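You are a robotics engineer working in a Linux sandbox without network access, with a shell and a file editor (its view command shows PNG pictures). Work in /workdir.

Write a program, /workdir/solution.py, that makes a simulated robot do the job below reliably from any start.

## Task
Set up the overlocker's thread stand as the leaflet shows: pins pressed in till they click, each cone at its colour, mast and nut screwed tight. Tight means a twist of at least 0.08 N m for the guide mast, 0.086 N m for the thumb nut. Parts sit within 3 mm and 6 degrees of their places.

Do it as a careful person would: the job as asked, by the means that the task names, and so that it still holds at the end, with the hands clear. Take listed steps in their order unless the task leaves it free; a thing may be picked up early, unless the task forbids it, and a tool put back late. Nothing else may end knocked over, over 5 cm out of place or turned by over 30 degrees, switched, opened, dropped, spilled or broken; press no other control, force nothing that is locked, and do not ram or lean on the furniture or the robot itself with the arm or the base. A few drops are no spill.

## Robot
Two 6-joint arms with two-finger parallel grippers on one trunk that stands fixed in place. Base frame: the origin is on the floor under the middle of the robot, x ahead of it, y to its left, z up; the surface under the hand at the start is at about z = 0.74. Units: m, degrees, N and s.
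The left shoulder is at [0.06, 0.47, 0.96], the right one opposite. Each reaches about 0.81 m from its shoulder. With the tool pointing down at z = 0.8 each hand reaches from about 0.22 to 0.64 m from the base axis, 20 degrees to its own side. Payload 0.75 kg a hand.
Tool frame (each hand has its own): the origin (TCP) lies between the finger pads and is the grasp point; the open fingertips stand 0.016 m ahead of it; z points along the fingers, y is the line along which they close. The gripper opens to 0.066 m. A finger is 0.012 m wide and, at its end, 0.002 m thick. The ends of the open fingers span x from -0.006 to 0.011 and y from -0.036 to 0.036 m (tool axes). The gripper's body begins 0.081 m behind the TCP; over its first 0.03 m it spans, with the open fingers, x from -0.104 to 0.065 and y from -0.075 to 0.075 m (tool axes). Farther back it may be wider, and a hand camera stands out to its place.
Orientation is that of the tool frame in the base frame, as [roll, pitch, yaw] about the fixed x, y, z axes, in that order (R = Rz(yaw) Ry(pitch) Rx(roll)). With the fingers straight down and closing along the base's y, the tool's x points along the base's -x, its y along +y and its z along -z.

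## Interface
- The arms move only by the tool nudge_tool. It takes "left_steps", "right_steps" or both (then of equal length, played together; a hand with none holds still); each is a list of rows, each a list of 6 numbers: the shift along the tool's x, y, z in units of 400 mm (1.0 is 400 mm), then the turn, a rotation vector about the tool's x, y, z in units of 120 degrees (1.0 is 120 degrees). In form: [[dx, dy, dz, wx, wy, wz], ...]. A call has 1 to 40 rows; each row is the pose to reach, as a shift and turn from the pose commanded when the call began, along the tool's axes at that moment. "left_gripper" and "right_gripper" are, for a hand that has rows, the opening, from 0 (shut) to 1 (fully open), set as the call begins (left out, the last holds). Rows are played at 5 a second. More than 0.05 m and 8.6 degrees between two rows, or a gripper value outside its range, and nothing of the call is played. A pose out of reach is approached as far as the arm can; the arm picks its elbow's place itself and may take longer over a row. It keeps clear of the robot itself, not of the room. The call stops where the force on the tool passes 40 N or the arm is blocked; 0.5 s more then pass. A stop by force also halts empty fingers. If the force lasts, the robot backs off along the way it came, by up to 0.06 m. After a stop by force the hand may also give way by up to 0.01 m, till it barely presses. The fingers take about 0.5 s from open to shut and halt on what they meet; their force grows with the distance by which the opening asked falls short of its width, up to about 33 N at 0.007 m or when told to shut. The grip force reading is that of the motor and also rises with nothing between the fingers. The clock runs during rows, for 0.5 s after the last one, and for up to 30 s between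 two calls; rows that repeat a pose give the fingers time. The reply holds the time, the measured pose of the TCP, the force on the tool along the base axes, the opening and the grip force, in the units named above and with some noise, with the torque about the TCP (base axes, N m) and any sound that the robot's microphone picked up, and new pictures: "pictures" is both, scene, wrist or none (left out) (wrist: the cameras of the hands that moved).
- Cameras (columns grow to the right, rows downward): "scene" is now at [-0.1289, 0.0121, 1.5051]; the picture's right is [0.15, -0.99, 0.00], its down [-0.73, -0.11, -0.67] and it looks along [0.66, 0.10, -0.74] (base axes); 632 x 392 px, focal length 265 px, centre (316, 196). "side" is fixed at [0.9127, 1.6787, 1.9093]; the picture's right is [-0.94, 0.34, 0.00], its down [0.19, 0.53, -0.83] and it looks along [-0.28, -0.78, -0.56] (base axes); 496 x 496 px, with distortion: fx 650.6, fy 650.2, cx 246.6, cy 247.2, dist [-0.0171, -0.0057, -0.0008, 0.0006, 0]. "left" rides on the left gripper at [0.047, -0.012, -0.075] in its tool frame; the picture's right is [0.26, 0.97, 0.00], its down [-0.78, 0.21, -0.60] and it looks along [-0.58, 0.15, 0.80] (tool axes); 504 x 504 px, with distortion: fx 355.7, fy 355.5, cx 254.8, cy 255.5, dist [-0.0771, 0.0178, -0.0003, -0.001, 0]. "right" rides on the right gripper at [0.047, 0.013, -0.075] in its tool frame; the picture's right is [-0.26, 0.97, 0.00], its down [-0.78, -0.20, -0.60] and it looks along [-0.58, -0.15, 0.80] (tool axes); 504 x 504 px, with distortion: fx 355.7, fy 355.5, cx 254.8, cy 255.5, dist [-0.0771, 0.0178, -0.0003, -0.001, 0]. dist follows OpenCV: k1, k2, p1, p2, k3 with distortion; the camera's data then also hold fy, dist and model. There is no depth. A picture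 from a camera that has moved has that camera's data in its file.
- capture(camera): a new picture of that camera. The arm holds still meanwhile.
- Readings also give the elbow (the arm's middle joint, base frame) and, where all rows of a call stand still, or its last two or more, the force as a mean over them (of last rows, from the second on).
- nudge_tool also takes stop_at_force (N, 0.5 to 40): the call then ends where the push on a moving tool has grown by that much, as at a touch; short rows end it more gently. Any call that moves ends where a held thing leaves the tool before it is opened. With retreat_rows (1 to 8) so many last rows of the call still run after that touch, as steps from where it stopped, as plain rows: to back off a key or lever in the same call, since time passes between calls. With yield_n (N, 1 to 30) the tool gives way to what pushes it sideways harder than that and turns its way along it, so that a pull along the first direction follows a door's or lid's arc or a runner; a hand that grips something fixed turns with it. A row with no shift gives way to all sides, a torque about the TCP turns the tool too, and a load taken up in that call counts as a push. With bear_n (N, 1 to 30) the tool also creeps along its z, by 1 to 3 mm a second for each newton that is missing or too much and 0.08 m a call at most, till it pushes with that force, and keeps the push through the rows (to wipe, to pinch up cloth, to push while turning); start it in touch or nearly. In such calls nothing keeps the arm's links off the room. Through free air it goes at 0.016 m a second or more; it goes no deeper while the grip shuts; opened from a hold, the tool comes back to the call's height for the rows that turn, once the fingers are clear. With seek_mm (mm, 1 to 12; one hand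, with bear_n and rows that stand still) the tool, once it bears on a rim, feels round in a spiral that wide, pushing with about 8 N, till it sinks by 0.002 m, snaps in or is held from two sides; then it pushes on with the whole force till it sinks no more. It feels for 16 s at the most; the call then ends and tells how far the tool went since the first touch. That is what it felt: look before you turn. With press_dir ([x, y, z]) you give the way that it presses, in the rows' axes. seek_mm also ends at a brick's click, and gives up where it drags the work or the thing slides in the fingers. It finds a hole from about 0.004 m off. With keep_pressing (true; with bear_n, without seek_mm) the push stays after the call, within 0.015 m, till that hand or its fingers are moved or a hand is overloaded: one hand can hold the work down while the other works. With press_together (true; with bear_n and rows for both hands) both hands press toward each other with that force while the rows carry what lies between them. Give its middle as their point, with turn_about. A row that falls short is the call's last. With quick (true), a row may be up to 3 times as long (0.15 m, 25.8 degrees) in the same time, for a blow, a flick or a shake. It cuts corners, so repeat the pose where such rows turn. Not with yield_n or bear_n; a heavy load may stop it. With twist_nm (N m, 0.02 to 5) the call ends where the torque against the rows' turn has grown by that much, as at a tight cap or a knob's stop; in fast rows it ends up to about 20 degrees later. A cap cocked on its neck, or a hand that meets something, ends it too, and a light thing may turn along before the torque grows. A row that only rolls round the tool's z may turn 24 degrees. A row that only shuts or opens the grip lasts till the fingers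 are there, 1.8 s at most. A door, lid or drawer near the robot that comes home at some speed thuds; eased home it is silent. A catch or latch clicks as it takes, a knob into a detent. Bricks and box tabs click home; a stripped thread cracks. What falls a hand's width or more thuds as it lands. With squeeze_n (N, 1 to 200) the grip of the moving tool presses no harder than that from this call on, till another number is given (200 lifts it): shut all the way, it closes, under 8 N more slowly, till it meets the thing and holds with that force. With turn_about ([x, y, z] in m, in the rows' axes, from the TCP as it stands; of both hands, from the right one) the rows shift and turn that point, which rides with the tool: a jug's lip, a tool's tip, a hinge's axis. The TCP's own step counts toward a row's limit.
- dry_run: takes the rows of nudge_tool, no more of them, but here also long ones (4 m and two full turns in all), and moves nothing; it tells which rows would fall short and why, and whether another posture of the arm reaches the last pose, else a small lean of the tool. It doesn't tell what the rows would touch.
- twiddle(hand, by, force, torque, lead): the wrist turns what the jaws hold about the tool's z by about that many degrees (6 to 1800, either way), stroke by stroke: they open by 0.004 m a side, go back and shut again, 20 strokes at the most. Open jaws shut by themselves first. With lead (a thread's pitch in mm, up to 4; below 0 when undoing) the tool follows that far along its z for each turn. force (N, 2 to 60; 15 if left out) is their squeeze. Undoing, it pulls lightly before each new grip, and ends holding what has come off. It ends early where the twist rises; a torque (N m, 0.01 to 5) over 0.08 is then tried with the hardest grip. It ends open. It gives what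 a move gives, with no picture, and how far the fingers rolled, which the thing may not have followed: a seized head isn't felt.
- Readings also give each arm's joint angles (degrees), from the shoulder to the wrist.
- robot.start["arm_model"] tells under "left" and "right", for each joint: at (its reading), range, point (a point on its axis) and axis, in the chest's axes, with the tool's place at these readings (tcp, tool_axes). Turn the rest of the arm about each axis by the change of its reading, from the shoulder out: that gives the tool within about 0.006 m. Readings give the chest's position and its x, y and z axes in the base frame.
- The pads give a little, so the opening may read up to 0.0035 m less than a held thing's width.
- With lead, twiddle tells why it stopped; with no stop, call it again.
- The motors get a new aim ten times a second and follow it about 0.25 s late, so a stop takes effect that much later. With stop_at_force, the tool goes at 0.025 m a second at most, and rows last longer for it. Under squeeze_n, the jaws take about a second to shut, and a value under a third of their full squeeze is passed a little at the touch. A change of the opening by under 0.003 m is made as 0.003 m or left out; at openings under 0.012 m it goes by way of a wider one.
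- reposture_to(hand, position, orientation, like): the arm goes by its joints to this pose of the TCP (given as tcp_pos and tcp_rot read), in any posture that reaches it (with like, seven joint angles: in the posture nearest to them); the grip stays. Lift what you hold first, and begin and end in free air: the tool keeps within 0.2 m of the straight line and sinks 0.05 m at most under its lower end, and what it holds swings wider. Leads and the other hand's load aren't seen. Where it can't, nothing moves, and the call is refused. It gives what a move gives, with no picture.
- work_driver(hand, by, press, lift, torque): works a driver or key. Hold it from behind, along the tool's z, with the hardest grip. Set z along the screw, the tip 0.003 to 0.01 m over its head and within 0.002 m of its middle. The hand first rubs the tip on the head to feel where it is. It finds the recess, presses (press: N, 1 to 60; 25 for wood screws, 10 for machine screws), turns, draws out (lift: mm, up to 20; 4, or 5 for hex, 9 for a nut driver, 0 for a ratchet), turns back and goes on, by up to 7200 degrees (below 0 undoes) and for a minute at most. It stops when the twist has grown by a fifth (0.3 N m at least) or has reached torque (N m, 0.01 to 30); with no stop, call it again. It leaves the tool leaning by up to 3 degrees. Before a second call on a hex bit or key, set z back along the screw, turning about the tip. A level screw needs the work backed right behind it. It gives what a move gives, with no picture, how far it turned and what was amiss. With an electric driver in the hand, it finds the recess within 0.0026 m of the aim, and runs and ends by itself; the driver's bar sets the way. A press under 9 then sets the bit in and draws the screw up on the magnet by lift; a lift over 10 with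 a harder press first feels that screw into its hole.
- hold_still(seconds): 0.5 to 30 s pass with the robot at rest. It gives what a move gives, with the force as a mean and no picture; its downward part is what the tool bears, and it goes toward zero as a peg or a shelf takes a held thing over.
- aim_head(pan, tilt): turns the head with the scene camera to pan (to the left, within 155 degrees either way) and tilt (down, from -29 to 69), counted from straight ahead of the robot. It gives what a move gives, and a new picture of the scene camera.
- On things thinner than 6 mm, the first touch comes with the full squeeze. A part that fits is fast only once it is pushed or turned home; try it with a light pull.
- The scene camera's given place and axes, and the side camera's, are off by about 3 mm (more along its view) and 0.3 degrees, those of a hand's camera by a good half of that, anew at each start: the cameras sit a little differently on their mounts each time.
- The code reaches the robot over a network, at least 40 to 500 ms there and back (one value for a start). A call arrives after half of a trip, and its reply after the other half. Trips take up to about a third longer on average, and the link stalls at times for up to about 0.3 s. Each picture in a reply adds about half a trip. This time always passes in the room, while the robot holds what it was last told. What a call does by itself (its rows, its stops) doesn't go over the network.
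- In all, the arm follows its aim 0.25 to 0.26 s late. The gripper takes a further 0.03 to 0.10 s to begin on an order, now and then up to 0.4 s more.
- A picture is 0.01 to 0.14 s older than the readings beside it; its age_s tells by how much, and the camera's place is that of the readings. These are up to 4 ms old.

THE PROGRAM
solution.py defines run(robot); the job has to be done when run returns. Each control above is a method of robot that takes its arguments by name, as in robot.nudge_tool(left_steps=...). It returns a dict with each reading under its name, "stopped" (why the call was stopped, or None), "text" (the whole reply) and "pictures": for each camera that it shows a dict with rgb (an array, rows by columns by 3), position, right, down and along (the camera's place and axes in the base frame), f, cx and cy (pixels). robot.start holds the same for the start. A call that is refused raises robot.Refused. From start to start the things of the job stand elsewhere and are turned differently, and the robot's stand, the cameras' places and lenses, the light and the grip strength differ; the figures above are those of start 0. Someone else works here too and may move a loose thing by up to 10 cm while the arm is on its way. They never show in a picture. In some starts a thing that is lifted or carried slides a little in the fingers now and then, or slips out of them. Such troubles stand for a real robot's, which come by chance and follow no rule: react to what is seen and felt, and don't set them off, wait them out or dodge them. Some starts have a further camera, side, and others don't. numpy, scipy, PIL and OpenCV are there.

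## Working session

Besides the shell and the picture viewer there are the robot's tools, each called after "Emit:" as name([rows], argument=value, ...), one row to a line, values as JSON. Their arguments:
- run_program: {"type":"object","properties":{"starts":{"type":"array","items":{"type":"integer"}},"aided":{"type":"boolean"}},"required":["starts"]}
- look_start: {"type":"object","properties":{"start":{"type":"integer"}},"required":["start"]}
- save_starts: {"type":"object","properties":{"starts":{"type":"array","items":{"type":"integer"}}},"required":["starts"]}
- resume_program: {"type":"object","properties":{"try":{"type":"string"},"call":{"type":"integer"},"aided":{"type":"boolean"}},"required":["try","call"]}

Start 0 reads:
clock: 0.0
left_tcp_pos: [0.3655, 0.2639, 0.9931]
left_tcp_rot: [179.6, -0.5, 179.9]
left_contact_force: [0.0, -0.3, 0.1]
left_moment: [-0.02, 0.0, 0.0]
left_opening: 0.066
left_grasp_force: 0.0
left_joint angles: [34.0, 3.5, 0.0, 98.6, 0.0, 78.5, 33.9]
left_elbow: [0.1241, 0.4269, 1.2559]
right_tcp_pos: [0.3497, -0.0581, 0.9831]
right_tcp_rot: [-179.4, -0.4, -180.0]
right_contact_force: [0.7, 0.2, 0.3]
right_moment: [-0.02, 0.03, -0.04]
right_opening: 0.066
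right_grasp_force: 0.1
right_joint angles: [54.9, 31.1, 0.0, 59.4, 0.0, 90.2, 54.8]
right_elbow: [0.178, -0.3011, 1.186]
chest position: [0.0, 0.0001, 0.96]
chest axes: [[1.0, -0.0002, 0.0], [0.0002, 1.0, 0.0], [0.0, 0.0, 1.0]]
head pan, tilt: [8.8, 47.8]
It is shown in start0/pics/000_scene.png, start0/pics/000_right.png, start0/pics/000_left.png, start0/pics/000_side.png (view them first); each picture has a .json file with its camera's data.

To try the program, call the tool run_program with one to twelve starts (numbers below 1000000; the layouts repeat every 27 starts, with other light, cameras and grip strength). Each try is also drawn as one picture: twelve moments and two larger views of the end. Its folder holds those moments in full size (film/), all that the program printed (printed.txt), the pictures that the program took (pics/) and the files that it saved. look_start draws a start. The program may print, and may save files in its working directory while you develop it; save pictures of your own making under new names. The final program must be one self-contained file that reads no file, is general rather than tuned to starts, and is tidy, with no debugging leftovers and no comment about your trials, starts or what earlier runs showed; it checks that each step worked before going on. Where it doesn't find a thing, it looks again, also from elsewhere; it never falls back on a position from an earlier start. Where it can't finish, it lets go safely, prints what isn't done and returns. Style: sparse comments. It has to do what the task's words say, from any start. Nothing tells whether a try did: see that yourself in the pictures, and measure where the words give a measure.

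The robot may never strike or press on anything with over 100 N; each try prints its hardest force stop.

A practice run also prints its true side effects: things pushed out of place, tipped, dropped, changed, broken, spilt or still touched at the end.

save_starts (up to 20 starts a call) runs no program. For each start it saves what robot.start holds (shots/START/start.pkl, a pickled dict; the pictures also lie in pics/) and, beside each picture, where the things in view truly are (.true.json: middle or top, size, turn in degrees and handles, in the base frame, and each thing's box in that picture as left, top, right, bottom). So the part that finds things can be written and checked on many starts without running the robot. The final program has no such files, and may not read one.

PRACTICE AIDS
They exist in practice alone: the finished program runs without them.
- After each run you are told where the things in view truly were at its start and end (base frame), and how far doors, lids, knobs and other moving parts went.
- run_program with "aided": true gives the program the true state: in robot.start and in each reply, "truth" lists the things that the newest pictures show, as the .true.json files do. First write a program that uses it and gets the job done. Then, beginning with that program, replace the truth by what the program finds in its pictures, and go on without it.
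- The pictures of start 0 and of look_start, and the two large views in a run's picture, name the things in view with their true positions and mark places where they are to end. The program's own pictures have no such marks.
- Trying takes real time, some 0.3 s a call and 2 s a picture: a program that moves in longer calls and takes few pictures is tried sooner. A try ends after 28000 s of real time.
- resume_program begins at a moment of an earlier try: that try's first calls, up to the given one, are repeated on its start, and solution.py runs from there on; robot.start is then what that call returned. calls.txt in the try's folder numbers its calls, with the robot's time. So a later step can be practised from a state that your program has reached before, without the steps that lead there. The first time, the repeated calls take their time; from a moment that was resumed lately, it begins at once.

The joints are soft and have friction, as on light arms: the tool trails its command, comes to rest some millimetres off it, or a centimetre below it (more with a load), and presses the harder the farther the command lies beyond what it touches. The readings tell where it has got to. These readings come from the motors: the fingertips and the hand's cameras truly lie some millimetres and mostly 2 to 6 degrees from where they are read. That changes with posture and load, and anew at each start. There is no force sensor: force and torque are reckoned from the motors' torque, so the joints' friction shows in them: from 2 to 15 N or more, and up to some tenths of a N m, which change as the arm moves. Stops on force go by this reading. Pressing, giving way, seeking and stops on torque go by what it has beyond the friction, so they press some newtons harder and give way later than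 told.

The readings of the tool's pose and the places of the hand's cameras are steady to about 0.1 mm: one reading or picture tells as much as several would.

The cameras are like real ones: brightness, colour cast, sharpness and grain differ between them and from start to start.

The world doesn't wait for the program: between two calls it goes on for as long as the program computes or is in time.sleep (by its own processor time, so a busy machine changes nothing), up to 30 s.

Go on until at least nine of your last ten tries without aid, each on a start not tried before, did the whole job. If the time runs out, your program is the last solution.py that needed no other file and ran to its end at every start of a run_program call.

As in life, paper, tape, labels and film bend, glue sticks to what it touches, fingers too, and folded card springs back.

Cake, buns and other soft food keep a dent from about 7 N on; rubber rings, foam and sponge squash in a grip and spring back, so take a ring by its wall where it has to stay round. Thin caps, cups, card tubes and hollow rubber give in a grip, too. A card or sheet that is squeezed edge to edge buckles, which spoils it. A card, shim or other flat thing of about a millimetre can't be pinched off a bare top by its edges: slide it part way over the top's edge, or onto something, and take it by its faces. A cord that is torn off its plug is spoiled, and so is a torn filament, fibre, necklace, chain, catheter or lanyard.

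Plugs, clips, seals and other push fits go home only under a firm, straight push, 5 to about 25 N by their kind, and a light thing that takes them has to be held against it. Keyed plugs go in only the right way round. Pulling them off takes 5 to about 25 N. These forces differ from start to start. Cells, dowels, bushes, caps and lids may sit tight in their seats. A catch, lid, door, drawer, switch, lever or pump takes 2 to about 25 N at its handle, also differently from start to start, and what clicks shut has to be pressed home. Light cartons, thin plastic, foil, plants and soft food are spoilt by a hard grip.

```bash
cd /workdir; ls -laR . | head -60; for f in start0/pics/*.json; do echo $f; cat $f; echo; done; nproc; free -g; python3 -V
```

```text
.:
total 16
drwxr-xr-x  4 agent agent 4096 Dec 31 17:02 .
drwxr-xr-x 22 root  root  4096 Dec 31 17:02 ..
drwxr-xr-x  2 agent agent 4096 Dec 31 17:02 pics
drwxr-xr-x  3 agent agent 4096 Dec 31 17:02 start0

./pics:
total 8
drwxr-xr-x 2 agent agent 4096 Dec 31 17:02 .
drwxr-xr-x 4 agent agent 4096 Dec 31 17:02 ..

./start0:
total 12
drwxr-xr-x 3 agent agent 4096 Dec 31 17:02 .
drwxr-xr-x 4 agent agent 4096 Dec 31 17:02 ..
drwxr-xr-x 2 agent agent 4096 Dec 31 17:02 pics

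./start0/pics:
total 1312
drwxr-xr-x 2 agent agent   4096 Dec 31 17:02 .
drwxr-xr-x 3 agent agent   4096 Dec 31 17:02 ..
-rw-r--r-- 1 agent agent    277 Jan  1  1970 000_left.json
-rw-r--r-- 1 agent agent 312094 Jan  1  1970 000_left.png
-rw-r--r-- 1 agent agent    279 Jan  1  1970 000_right.json
-rw-r--r-- 1 agent agent 332033 Jan  1  1970 000_right.png
-rw-r--r-- 1 agent agent    199 Jan  1  1970 000_scene.json
-rw-r--r-- 1 agent agent 322543 Jan  1  1970 000_scene.png
-rw-r--r-- 1 agent agent    274 Jan  1  1970 000_side.json
-rw-r--r-- 1 agent agent 343648 Jan  1  1970 000_side.png
start0/pics/000_left.json
{"position": [0.3196, 0.2507, 1.0697], "right": [-0.2533, 0.9674, 0.0085], "down": [0.7814, 0.1995, 0.5913], "along": [0.5702, 0.1564, -0.8064], "f": 355.7, "cx": 254.8, "cy": 255.5, "fy": 355.5, "dist": [-0.0771, 0.0178, -0.0003, -0.001, 0], "model": "radial", "age_s": 0.039}
start0/pics/000_right.json
{"position": [0.3025, -0.0441, 1.0588], "right": [0.256, 0.9666, -0.0119], "down": [0.7796, -0.1992, 0.5938], "along": [0.5716, -0.1613, -0.8045], "f": 355.7, "cx": 254.8, "cy": 255.5, "fy": 355.5, "dist": [-0.0771, 0.0178, -0.0003, -0.001, 0], "model": "radial", "age_s": 0.046}
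start0/pics/000_scene.json
{"position": [-0.1289, 0.0121, 1.5051], "right": [0.1523, -0.9883, 0.0], "down": [-0.7322, -0.1129, -0.6716], "along": [0.6638, 0.1023, -0.7409], "f": 265.0, "cx": 316.0, "cy": 196.0, "age_s": 0.041}
start0/pics/000_side.json
{"position": [0.9127, 1.6787, 1.9093], "right": [-0.9413, 0.3375, 0.0], "down": [0.19, 0.5299, -0.8265], "along": [-0.279, -0.778, -0.5629], "f": 650.6, "cx": 246.6, "cy": 247.2, "fy": 650.2, "dist": [-0.0171, -0.0057, -0.0008, 0.0006, 0], "model": "radial", "age_s": 0.048}
2
               total        used        free      shared  buff/cache   available
Mem:               3           0           3           0           0           3
Swap:              0           0           0
Python 3.13.15
```

View /workdir/start0/pics/000_scene.png

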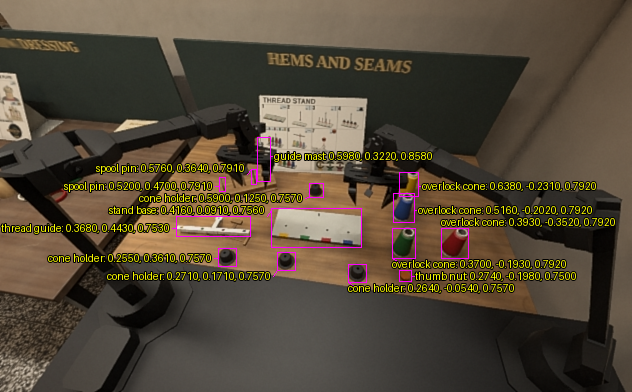

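View /workdir/start0/pics/000_right.png

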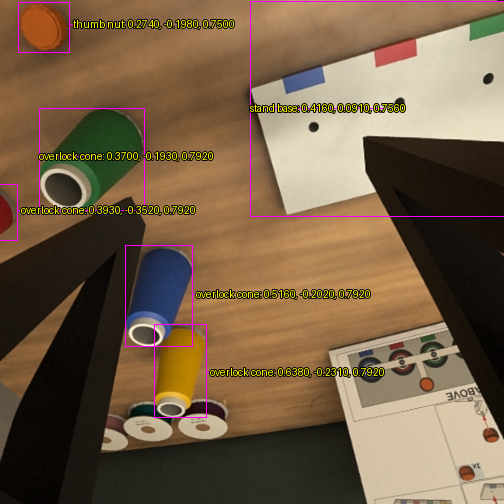

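View /workdir/start0/pics/000_left.png

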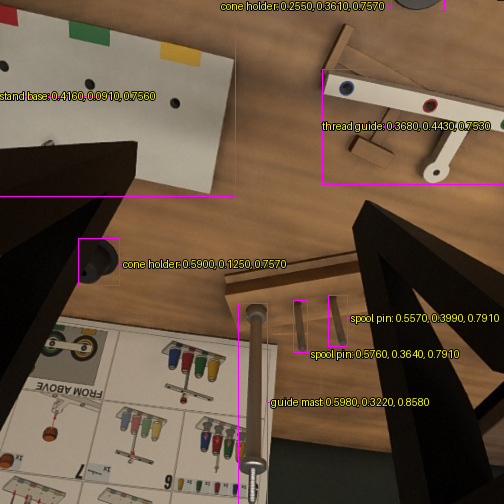

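View /workdir/start0/pics/000_side.png

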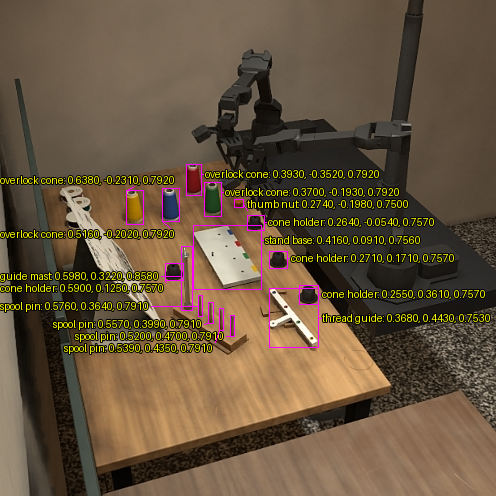

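Emit:
save_starts(starts=[0,1,2,3,4,5,6,7,8,9,10,11,12,13,14,15,16,17,18,19])

```text
shots/0: start.pkl, pics/000_scene.true.json, pics/000_right.true.json, pics/000_left.true.json, pics/000_side.true.json
shots/1: start.pkl, pics/000_scene.true.json, pics/000_right.true.json, pics/000_left.true.json, pics/000_side.true.json
shots/2: start.pkl, pics/000_scene.true.json, pics/000_right.true.json, pics/000_left.true.json, pics/000_side.true.json
shots/3: start.pkl, pics/000_scene.true.json, pics/000_right.true.json, pics/000_left.true.json, pics/000_side.true.json
shots/4: start.pkl, pics/000_scene.true.json, pics/000_right.true.json, pics/000_left.true.json, pics/000_side.true.json
shots/5: start.pkl, pics/000_scene.true.json, pics/000_right.true.json, pics/000_left.true.json, pics/000_side.true.json
shots/6: start.pkl, pics/000_scene.true.json, pics/000_right.true.json, pics/000_left.true.json, pics/000_side.true.json
shots/7: start.pkl, pics/000_scene.true.json, pics/000_right.true.json, pics/000_left.true.json, pics/000_side.true.json
shots/8: start.pkl, pics/000_scene.true.json, pics/000_right.true.json, pics/000_left.true.json, pics/000_side.true.json
shots/9: start.pkl, pics/000_scene.true.json, pics/000_right.true.json, pics/000_left.true.json, pics/000_side.true.json
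shots/10: start.pkl, pics/000_scene.true.json, pics/000_right.true.json, pics/000_left.true.json, pics/000_side.true.json
shots/11: start.pkl, pics/000_scene.true.json, pics/000_right.true.json, pics/000_left.true.json, pics/000_side.true.json
shots/12: start.pkl, pics/000_scene.true.json, pics/000_right.true.json, pics/000_left.true.json, pics/000_side.true.json
shots/13: start.pkl, pics/000_scene.true.json, pics/000_right.true.json, pics/000_left.true.json, pics/000_side.true.json
shots/14: start.pkl, pics/000_scene.true.json, pics/000_right.true.json, pics/000_left.true.json, pics/000_side.true.json
shots/15: start.pkl, pics/000_scene.true.json, pics/000_right.true.json, pics/000_left.true.json, pics/000_side.true.json
shots/16: start.pkl, pics/000_scene.true.json, pics/000_right.true.json, pics/000_left.true.json, pics/000_side.true.json
shots/17: start.pkl, pics/000_scene.true.json, pics/000_right.true.json, pics/000_left.true.json, pics/000_side.true.json
shots/18: start.pkl, pics/000_scene.true.json, pics/000_right.true.json, pics/000_left.true.json, pics/000_side.true.json
shots/19: start.pkl, pics/000_scene.true.json, pics/000_right.true.json, pics/000_left.true.json, pics/000_side.true.json
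```

```bash
cd /workdir; ls; ls shots shots/0 shots/0/pics; cat shots/0/pics/*scene.true.json; pip list 2>/dev/null
```

```text
pics
shots
start0
shots:
0
1
10
11
12
13
14
15
16
17
18
19
2
3
4
5
6
7
8
9

shots/0:
pics
start.pkl

shots/0/pics:
000_left.json
000_left.png
000_left.true.json
000_right.json
000_right.png
000_right.true.json
000_scene.json
000_scene.png
000_scene.true.json
000_side.json
000_side.png
000_side.true.json
{"time_s": 0.0, "things": [{"name": "stand base", "centre": [0.416, 0.091, 0.756], "size": [0.3, 0.12, 0.032], "yaw": -89.0, "tilt": 0, "foot_top_z": [0.74, 0.772], "box": [271, 208, 361, 247]}, {"name": "cone holder", "centre": [0.255, 0.361, 0.757], "size": [0.056, 0.056, 0.034], "yaw": 75.0, "tilt": 0, "foot_top_z": [0.74, 0.774], "box": [218, 248, 236, 266]}, {"name": "overlock cone", "centre": [0.638, -0.231, 0.792], "size": [0.058, 0.058, 0.105], "yaw": 67.0, "tilt": 0, "foot_top_z": [0.74, 0.845], "box": [399, 172, 418, 196]}, {"name": "cone holder", "centre": [0.59, 0.125, 0.757], "size": [0.056, 0.056, 0.034], "yaw": -62.0, "tilt": 0, "foot_top_z": [0.74, 0.774], "box": [309, 183, 323, 197]}, {"name": "overlock cone", "centre": [0.37, -0.193, 0.792], "size": [0.058, 0.058, 0.105], "yaw": -140.0, "tilt": 0, "foot_top_z": [0.74, 0.845], "box": [392, 228, 415, 258]}, {"name": "cone holder", "centre": [0.271, 0.171, 0.757], "size": [0.056, 0.056, 0.034], "yaw": -123.0, "tilt": 0, "foot_top_z": [0.74, 0.774], "box": [277, 252, 295, 270]}, {"name": "overlock cone", "centre": [0.393, -0.352, 0.792], "size": [0.058, 0.058, 0.105], "yaw": 162.0, "tilt": 0, "foot_top_z": [0.74, 0.845], "box": [441, 228, 468, 258]}, {"name": "cone holder", "centre": [0.264, -0.054, 0.757], "size": [0.056, 0.056, 0.034], "yaw": 76.0, "tilt": 0, "foot_top_z": [0.74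, 0.774], "box": [348, 264, 366, 282]}, {"name": "overlock cone", "centre": [0.516, -0.202, 0.792], "size": [0.058, 0.058, 0.105], "yaw": 60.0, "tilt": 0, "foot_top_z": [0.74, 0.845], "box": [393, 193, 414, 222]}, {"name": "thread guide", "centre": [0.368, 0.443, 0.753], "size": [0.25, 0.078, 0.012], "yaw": -85.0, "tilt": 11, "foot_top_z": [0.738, 0.768], "box": [176, 216, 250, 236]}, {"name": "spool pin", "centre": [0.52, 0.47, 0.791], "size": [0.008, 0.008, 0.09], "yaw": -62.0, "tilt": 0, "foot_top_z": [0.746, 0.836], "box": [219, 177, 225, 191]}, {"name": "spool pin", "centre": [0.539, 0.435, 0.791], "size": [0.008, 0.008, 0.09], "yaw": -62.0, "tilt": 0, "foot_top_z": [0.746, 0.836]}, {"name": "spool pin", "centre": [0.557, 0.399, 0.791], "size": [0.008, 0.008, 0.09], "yaw": -62.0, "tilt": 0, "foot_top_z": [0.746, 0.836]}, {"name": "spool pin", "centre": [0.576, 0.364, 0.791], "size": [0.008, 0.008, 0.09], "yaw": -62.0, "tilt": 0, "foot_top_z": [0.746, 0.836], "box": [251, 169, 256, 184]}, {"name": "guide mast", "centre": [0.598, 0.322, 0.858], "size": [0.022, 0.022, 0.224], "yaw": -62.0, "tilt": 0, "foot_top_z": [0.746, 0.97], "box": [257, 137, 270, 181]}, {"name": "thumb nut", "centre": [0.274, -0.198, 0.75], "size": [0.03, 0.03, 0.02], "yaw": 167.0, "tilt": 0, "foot_top_z": [0.74, 0.76], "box": [399, 270, 411, 281]}]}
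```

Emit:
save_starts(starts=[20,21,22,23,24,25,26,27,28,29,30,31,32,33,34,35,36,37,38,39])

```text
shots/20: start.pkl, pics/000_scene.true.json, pics/000_right.true.json, pics/000_left.true.json, pics/000_side.true.json
shots/21: start.pkl, pics/000_scene.true.json, pics/000_right.true.json, pics/000_left.true.json, pics/000_side.true.json
shots/22: start.pkl, pics/000_scene.true.json, pics/000_right.true.json, pics/000_left.true.json, pics/000_side.true.json
shots/23: start.pkl, pics/000_scene.true.json, pics/000_right.true.json, pics/000_left.true.json, pics/000_side.true.json
shots/24: start.pkl, pics/000_scene.true.json, pics/000_right.true.json, pics/000_left.true.json, pics/000_side.true.json
shots/25: start.pkl, pics/000_scene.true.json, pics/000_right.true.json, pics/000_left.true.json, pics/000_side.true.json
shots/26: start.pkl, pics/000_scene.true.json, pics/000_right.true.json, pics/000_left.true.json, pics/000_side.true.json
shots/27: start.pkl, pics/000_scene.true.json, pics/000_right.true.json, pics/000_left.true.json, pics/000_side.true.json
shots/28: start.pkl, pics/000_scene.true.json, pics/000_right.true.json, pics/000_left.true.json, pics/000_side.true.json
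shots/29: start.pkl, pics/000_scene.true.json, pics/000_right.true.json, pics/000_left.true.json, pics/000_side.true.json
shots/30: start.pkl, pics/000_scene.true.json, pics/000_right.true.json, pics/000_left.true.json, pics/000_side.true.json
shots/31: start.pkl, pics/000_scene.true.json, pics/000_right.true.json, pics/000_left.true.json, pics/000_side.true.json
shots/32: start.pkl, pics/000_scene.true.json, pics/000_right.true.json, pics/000_left.true.json, pics/000_side.true.json
shots/33: start.pkl, pics/000_scene.true.json, pics/000_right.true.json, pics/000_left.true.json, pics/000_side.true.json
shots/34: start.pkl, pics/000_scene.true.json, pics/000_right.true.json, pics/000_left.true.json, pics/000_side.true.json
shots/35: start.pkl, pics/000_scene.true.json, pics/000_right.true.json, pics/000_left.true.json, pics/000_side.true.json
shots/36: start.pkl, pics/000_scene.true.json, pics/000_right.true.json, pics/000_left.true.json, pics/000_side.true.json
shots/37: start.pkl, pics/000_scene.true.json, pics/000_right.true.json, pics/000_left.true.json, pics/000_side.true.json
shots/38: start.pkl, pics/000_scene.true.json, pics/000_right.true.json, pics/000_left.true.json, pics/000_side.true.json
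shots/39: start.pkl, pics/000_scene.true.json, pics/000_right.true.json, pics/000_left.true.json, pics/000_side.true.json
```

```bash
cd /workdir; python3 -c "
import pickle,numpy as np
d=pickle.load(open('shots/0/start.pkl','rb'))
for k,v in d.items():
    if k=='pictures':
        for c,p in v.items(): print(c,{a:(b.shape if hasattr(b,'shape') and b.ndim>1 else b) for a,b in p.items()})
    else: print(k,':',v)
import cv2,scipy; print(cv2.__version__,scipy.__version__,np.__version__)
"; python3 -c "import matplotlib; print(matplotlib.__version__)"; python3 -c "import mujoco"; python3 -c "import numba";  python3 -c "import torch"; which gcc g++
```

```text
stopped : None
text : clock: 0.0
left_tcp_pos: [0.3655, 0.2639, 0.9931]
left_tcp_rot: [179.6, -0.5, 179.9]
left_contact_force: [0.0, -0.3, 0.1]
left_moment: [-0.02, 0.0, 0.0]
left_opening: 0.066
left_grasp_force: 0.0
left_joint angles: [34.0, 3.5, 0.0, 98.6, 0.0, 78.5, 33.9]
left_elbow: [0.1241, 0.4269, 1.2559]
right_tcp_pos: [0.3497, -0.0581, 0.9831]
right_tcp_rot: [-179.4, -0.4, -180.0]
right_contact_force: [0.7, 0.2, 0.3]
right_moment: [-0.02, 0.03, -0.04]
right_opening: 0.066
right_grasp_force: 0.1
right_joint angles: [54.9, 31.1, 0.0, 59.4, 0.0, 90.2, 54.8]
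right_elbow: [0.178, -0.3011, 1.186]
chest position: [0.0, 0.0001, 0.96]
chest axes: [[1.0, -0.0002, 0.0], [0.0002, 1.0, 0.0], [0.0, 0.0, 1.0]]
head pan, tilt: [8.8, 47.8]
clock : 0.0
left_tcp_pos : [0.3655, 0.2639, 0.9931]
left_tcp_rot : [179.6, -0.5, 179.9]
left_contact_force : [0.0, -0.3, 0.1]
left_moment : [-0.02, 0.0, 0.0]
left_opening : 0.066
left_grasp_force : 0.0
left_joint angles : [34.0, 3.5, 0.0, 98.6, 0.0, 78.5, 33.9]
left_elbow : [0.1241, 0.4269, 1.2559]
right_tcp_pos : [0.3497, -0.0581, 0.9831]
right_tcp_rot : [-179.4, -0.4, -180.0]
right_contact_force : [0.7, 0.2, 0.3]
right_moment : [-0.02, 0.03, -0.04]
right_opening : 0.066
right_grasp_force : 0.1
right_joint angles : [54.9, 31.1, 0.0, 59.4, 0.0, 90.2, 54.8]
right_elbow : [0.178, -0.3011, 1.186]
chest position : [0.0, 0.0001, 0.96]
chest axes : [[1.0, -0.0002, 0.0], [0.0002, 1.0, 0.0], [0.0, 0.0, 1.0]]
head pan, tilt : [8.8, 47.8]
scene {'position': array([-0.1289,  0.0121,  1.5051]), 'right': array([ 0.1523, -0.9883,  0.    ]), 'down': array([-0.7322, -0.1129, -0.6716]), 'along': array([ 0.6638,  0.1023, -0.7409]), 'f': 265.0, 'cx': 316.0, 'cy': 196.0, 'age_s': 0.041, 'rgb': (392, 632, 3)}
right {'position': array([ 0.3025, -0.0441,  1.0588]), 'right': array([ 0.256 ,  0.9666, -0.0119]), 'down': array([ 0.7796, -0.1992,  0.5938]), 'along': array([ 0.5716, -0.1613, -0.8045]), 'f': 355.7, 'cx': 254.8, 'cy': 255.5, 'fy': 355.5, 'dist': array([-0.0771,  0.0178, -0.0003, -0.001 ,  0.    ]), 'model': 'radial', 'age_s': 0.046, 'rgb': (504, 504, 3)}
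left {'position': array([0.3196, 0.2507, 1.0697]), 'right': array([-0.2533,  0.9674,  0.0085]), 'down': array([0.7814, 0.1995, 0.5913]), 'along': array([ 0.5702,  0.1564, -0.8064]), 'f': 355.7, 'cx': 254.8, 'cy': 255.5, 'fy': 355.5, 'dist': array([-0.0771,  0.0178, -0.0003, -0.001 ,  0.    ]), 'model': 'radial', 'age_s': 0.039, 'rgb': (504, 504, 3)}
side {'position': array([0.9127, 1.6787, 1.9093]), 'right': array([-0.9413,  0.3375,  0.    ]), 'down': array([ 0.19  ,  0.5299, -0.8265]), 'along': array([-0.279 , -0.778 , -0.5629]), 'f': 650.6, 'cx': 246.6, 'cy': 247.2, 'fy': 650.2, 'dist': array([-0.0171, -0.0057, -0.0008,  0.0006,  0.    ]), 'model': 'radial', 'age_s': 0.048, 'rgb': (496, 496, 3)}
arm_model : {'left': {'at': [34.01, 3.48, 0.0, 98.65, 0.01, 78.52, 33.86], 'range': [[-175.0, 175.0], [-104.0, 70.0], [0.0, 0.0], [2.0, 178.0], [-175.0, 175.0], [-105.0, 126.0], [-175.0, 175.0]], 'point': [[0.06, 0.47, -0.048], [0.06, 0.47, 0.0], [0.06, 0.47, 0.0], [0.1244, 0.4266, 0.2958], [0.2864, 0.3172, 0.2538], [0.3675, 0.2625, 0.2328], [0.3665, 0.2631, 0.1281]], 'axis': [[0.0, 0.0, -1.0], [0.5594, 0.8289, 0.0], [0.0, 0.0, 0.0], [0.5594, 0.8289, 0.0], [-0.8104, 0.5469, 0.2101], [0.5594, 0.8289, -0.0001], [0.0094, -0.0062, 0.9999]], 'slides': [False, False, False, False, False, False, False], 'tcp': [0.3657, 0.2637, 0.0331], 'tool_axes': [[-1.0, 0.0018, 0.0086], [0.0018, 1.0, 0.0062], [-0.0086, 0.0062, -0.9999]]}, 'right': {'at': [54.94, 31.15, 0.0, 59.43, -0.03, 90.18, 54.84], 'range': [[-175.0, 175.0], [-104.0, 70.0], [0.0, 0.0], [2.0, 178.0], [-175.0, 175.0], [-105.0, 126.0], [-175.0, 175.0]], 'point': [[0.06, -0.47, -0.0481], [0.06, -0.47, 0.0], [0.06, -0.47, 0.0], [0.1784, -0.3013, 0.226], [0.2933, -0.1376, 0.2239], [0.3507, -0.0557, 0.2229], [0.35, -0.0569, 0.1182]],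 'axis': [[0.0, 0.0, 1.0], [-0.8185, 0.5745, 0.0], [0.0, 0.0, 0.0], [-0.8185, 0.5745, 0.0], [0.5744, 0.8185, -0.01], [-0.8185, 0.5745, -0.0005], [-0.0072, -0.011, -0.9999]], 'slides': [False, False, False, False, False, False, False], 'tcp': [0.3494, -0.0579, 0.0232], 'tool_axes': [[-1.0, -0.0009, 0.0064], [-0.001, 0.9999, -0.011], [-0.0064, -0.011, -0.9999]]}}
4.12.0 1.16.1 2.3.5Traceback (most recent call last):
  File "<string>", line 1, in <module>
    import matplotlib; print(matplotlib.__version__)
    ^^^^^^^^^^^^^^^^^
ModuleNotFoundError: No module named 'matplotlib'
Traceback (most recent call last):
  File "<string>", line 1, in <module>
    import numba
ModuleNotFoundError: No module named 'numba'
Traceback (most recent call last):
  File "<string>", line 1, in <module>
    import torch
ModuleNotFoundError: No module named 'torch'
which: no gcc in (/usr/local/sbin:/usr/local/bin:/usr/sbin:/usr/bin:/sbin:/bin)
which: no g++ in (/usr/local/sbin:/usr/local/bin:/usr/sbin:/usr/bin:/sbin:/bin)
```

```bash
cd /workdir; mkdir -p v tools; cat > tools/mont.py <<'E'
import sys,cv2,numpy as np
def mont(ims,cols,out,scale=1.0,labels=None):
    ims=[cv2.imread(i) if isinstance(i,str) else i for i in ims]
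    ims=[cv2.resize(i,None,fx=scale,fy=scale,interpolation=cv2.INTER_CUBIC if scale>1 else cv2.INTER_AREA) if scale!=1 else i.copy() for i in ims]
    h=max(i.shape[0] for i in ims); w=max(i.shape[1] for i in ims)
    rows=(len(ims)+cols-1)//cols
    M=np.zeros((rows*h,cols*w,3),np.uint8)
    for k,i in enumerate(ims):
        if i.ndim==2: i=cv2.cvtColor(i,cv2.COLOR_GRAY2BGR)
        if labels: cv2.putText(i,str(labels[k]),(4,16),cv2.FONT_HERSHEY_SIMPLEX,0.5,(0,255,255),1)
        M[k//cols*h:k//cols*h+i.shape[0],k%cols*w:k%cols*w+i.shape[1]]=i
    cv2.imwrite(out,M)
if __name__=='__main__':
    mont(sys.argv[4:],int(sys.argv[2]),sys.argv[1],float(sys.argv[3]),[s.split('/')[-1][:-4] if 'shots' not in s else s.split('/')[1] for s in sys.argv[4:]])
E
python3 tools/mont.py v/a.png 3 1 shots/{0,1,2,3,4,5,6,7,8}/pics/000_scene.png
python3 tools/mont.py v/b.png 2 2 shots/0/pics/000_{left,right}.png

```

```text
(no output)
```

View /workdir/v/a.png

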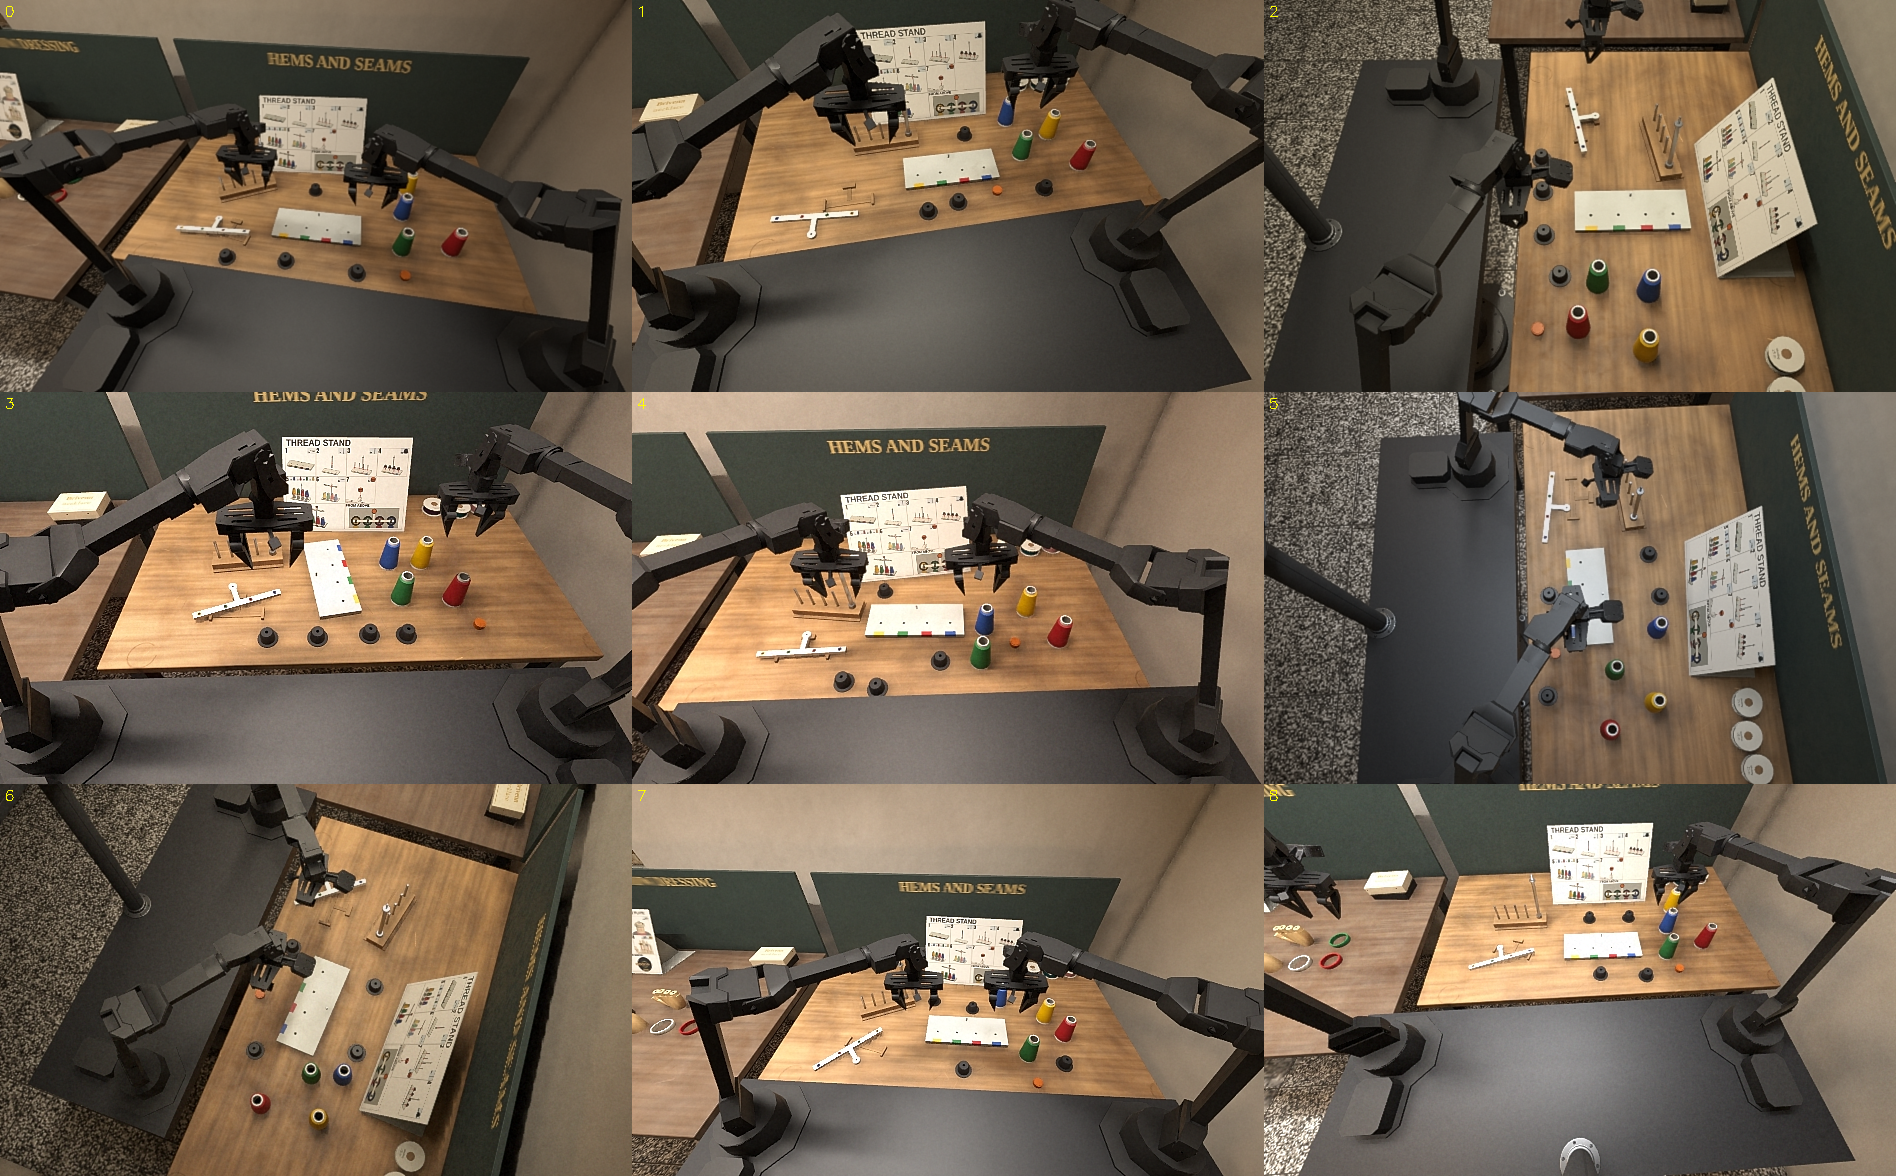

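View /workdir/v/b.png

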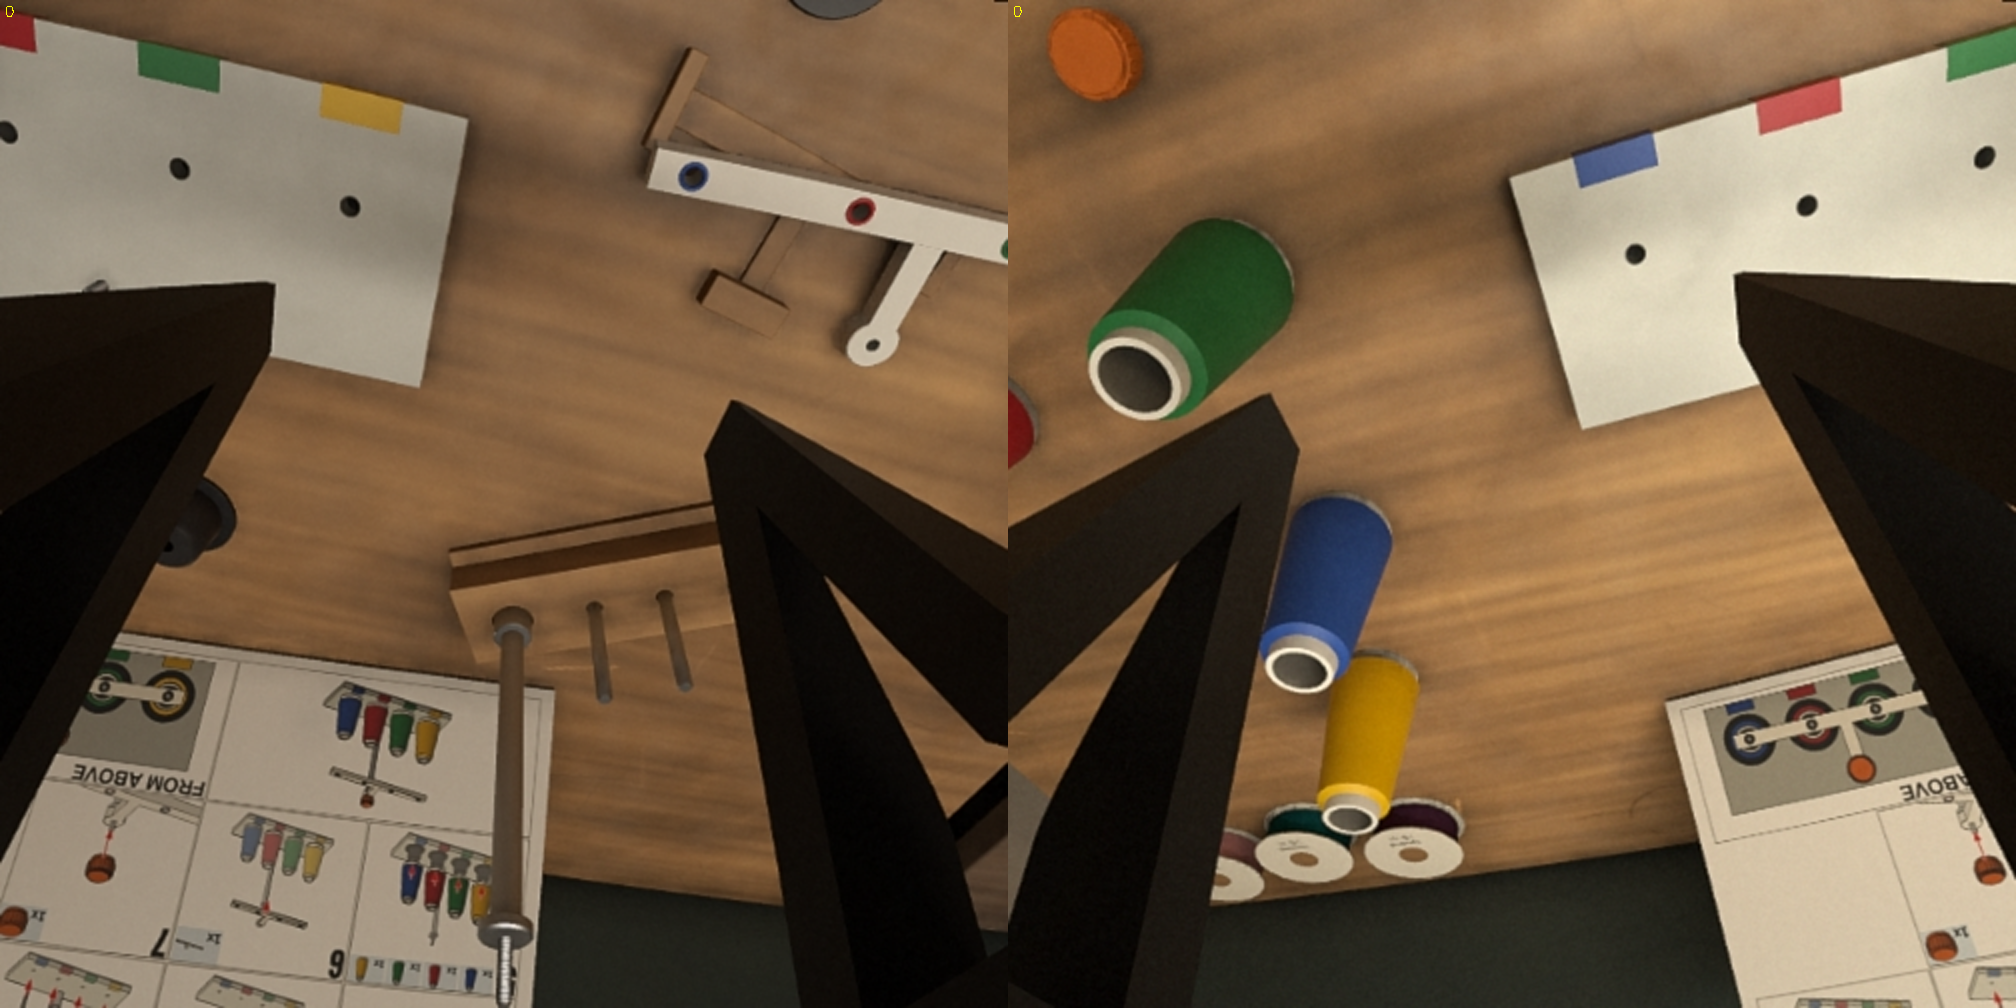

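```bash
cd /workdir; cat > tools/tab.py <<'E'
import json,glob,pickle,numpy as np
def truth(s):
    T={}
    for f in glob.glob(f'/workdir/shots/{s}/pics/*.true.json'):
        for t in json.load(open(f))['things']:
            T[(t['name'],tuple(t['centre']))]=t
    return sorted(T.values(),key=lambda t:(t['name'],t['centre'][1]))
if __name__=='__main__':
  for s in range(40):
    d=pickle.load(open(f'shots/{s}/start.pkl','rb'))
    T=truth(s)
    print('==',s,list(d['pictures']),'scene',d['pictures']['scene']['position'],d['pictures']['scene']['f'],d['pictures']['scene']['rgb'].shape,d['head pan, tilt'],'L',d['left_tcp_pos'],'R',d['right_tcp_pos'],'sh',d['arm_model']['left']['point'][1],d['chest position'])
    for n in ['stand base','guide mast','thread guide','thumb nut']:
        print('  ',n,[(t['centre'],t['yaw'],t['tilt']) for t in T if t['name']==n],end='')
    print()
    for n in ['spool pin','cone holder','overlock cone']:
        print('  ',n,[t['centre'][:2] for t in T if t['name']==n])
E
python3 tools/tab.py | head -140
```

```text
== 0 ['scene', 'right', 'left', 'side'] scene [-0.1289  0.0121  1.5051] 265.0 (392, 632, 3) [8.8, 47.8] L [0.3655, 0.2639, 0.9931] R [0.3497, -0.0581, 0.9831] sh [0.06, 0.47, 0.0] [0.0, 0.0001, 0.96]
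   stand base [([0.416, 0.091, 0.756], -89.0, 0)]   guide mast [([0.598, 0.322, 0.858], -62.0, 0)]   thread guide [([0.368, 0.443, 0.753], -85.0, 11)]   thumb nut [([0.274, -0.198, 0.75], 167.0, 0)]
   spool pin [[0.576, 0.364], [0.557, 0.399], [0.539, 0.435], [0.52, 0.47]]
   cone holder [[0.264, -0.054], [0.59, 0.125], [0.271, 0.171], [0.255, 0.361]]
   overlock cone [[0.393, -0.352], [0.638, -0.231], [0.516, -0.202], [0.37, -0.193]]
== 1 ['scene', 'right', 'left', 'side'] scene [-0.139  -0.0116  1.4919] 285.6 (392, 632, 3) [-9.7, 58.0] L [0.2817, 0.0692, 1.0804] R [0.3587, -0.2903, 1.0559] sh [0.06, 0.47, 0.0] [-0.0001, 0.0001, 0.9599]
   stand base [([0.428, -0.122, 0.756], -91.0, 0)]   guide mast [([0.586, -0.001, 0.858], -89.0, 0)]   thread guide [([0.289, 0.304, 0.746], 85.0, 0)]   thumb nut [([0.32, -0.251, 0.75], 74.0, 0)]
   spool pin [[0.585, 0.047], [0.584, 0.087], [0.583, 0.127], [0.582, 0.167]]
   cone holder [[0.308, -0.402], [0.574, -0.198], [0.302, -0.125], [0.284, -0.03]]
   overlock cone [[0.383, -0.548], [0.531, -0.491], [0.455, -0.369], [0.62, -0.362]]Traceback (most recent call last):
  File "/workdir/tools/tab.py", line 12, in <module>
    print('==',s,list(d['pictures']),'scene',d['pictures']['scene']['position'],d['pictures']['scene']['f'],d['pictures']['scene']['rgb'].shape,d['head pan, tilt'],'L',d['left_tcp_pos'],'R',d['right_tcp_pos'],'sh',d['arm_model']['left']['point'][1],d['chest position'])
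                                                                                                                                                ~^^^^^^^^^^^^^^^^^^
KeyError: 'head pan, tilt'
```

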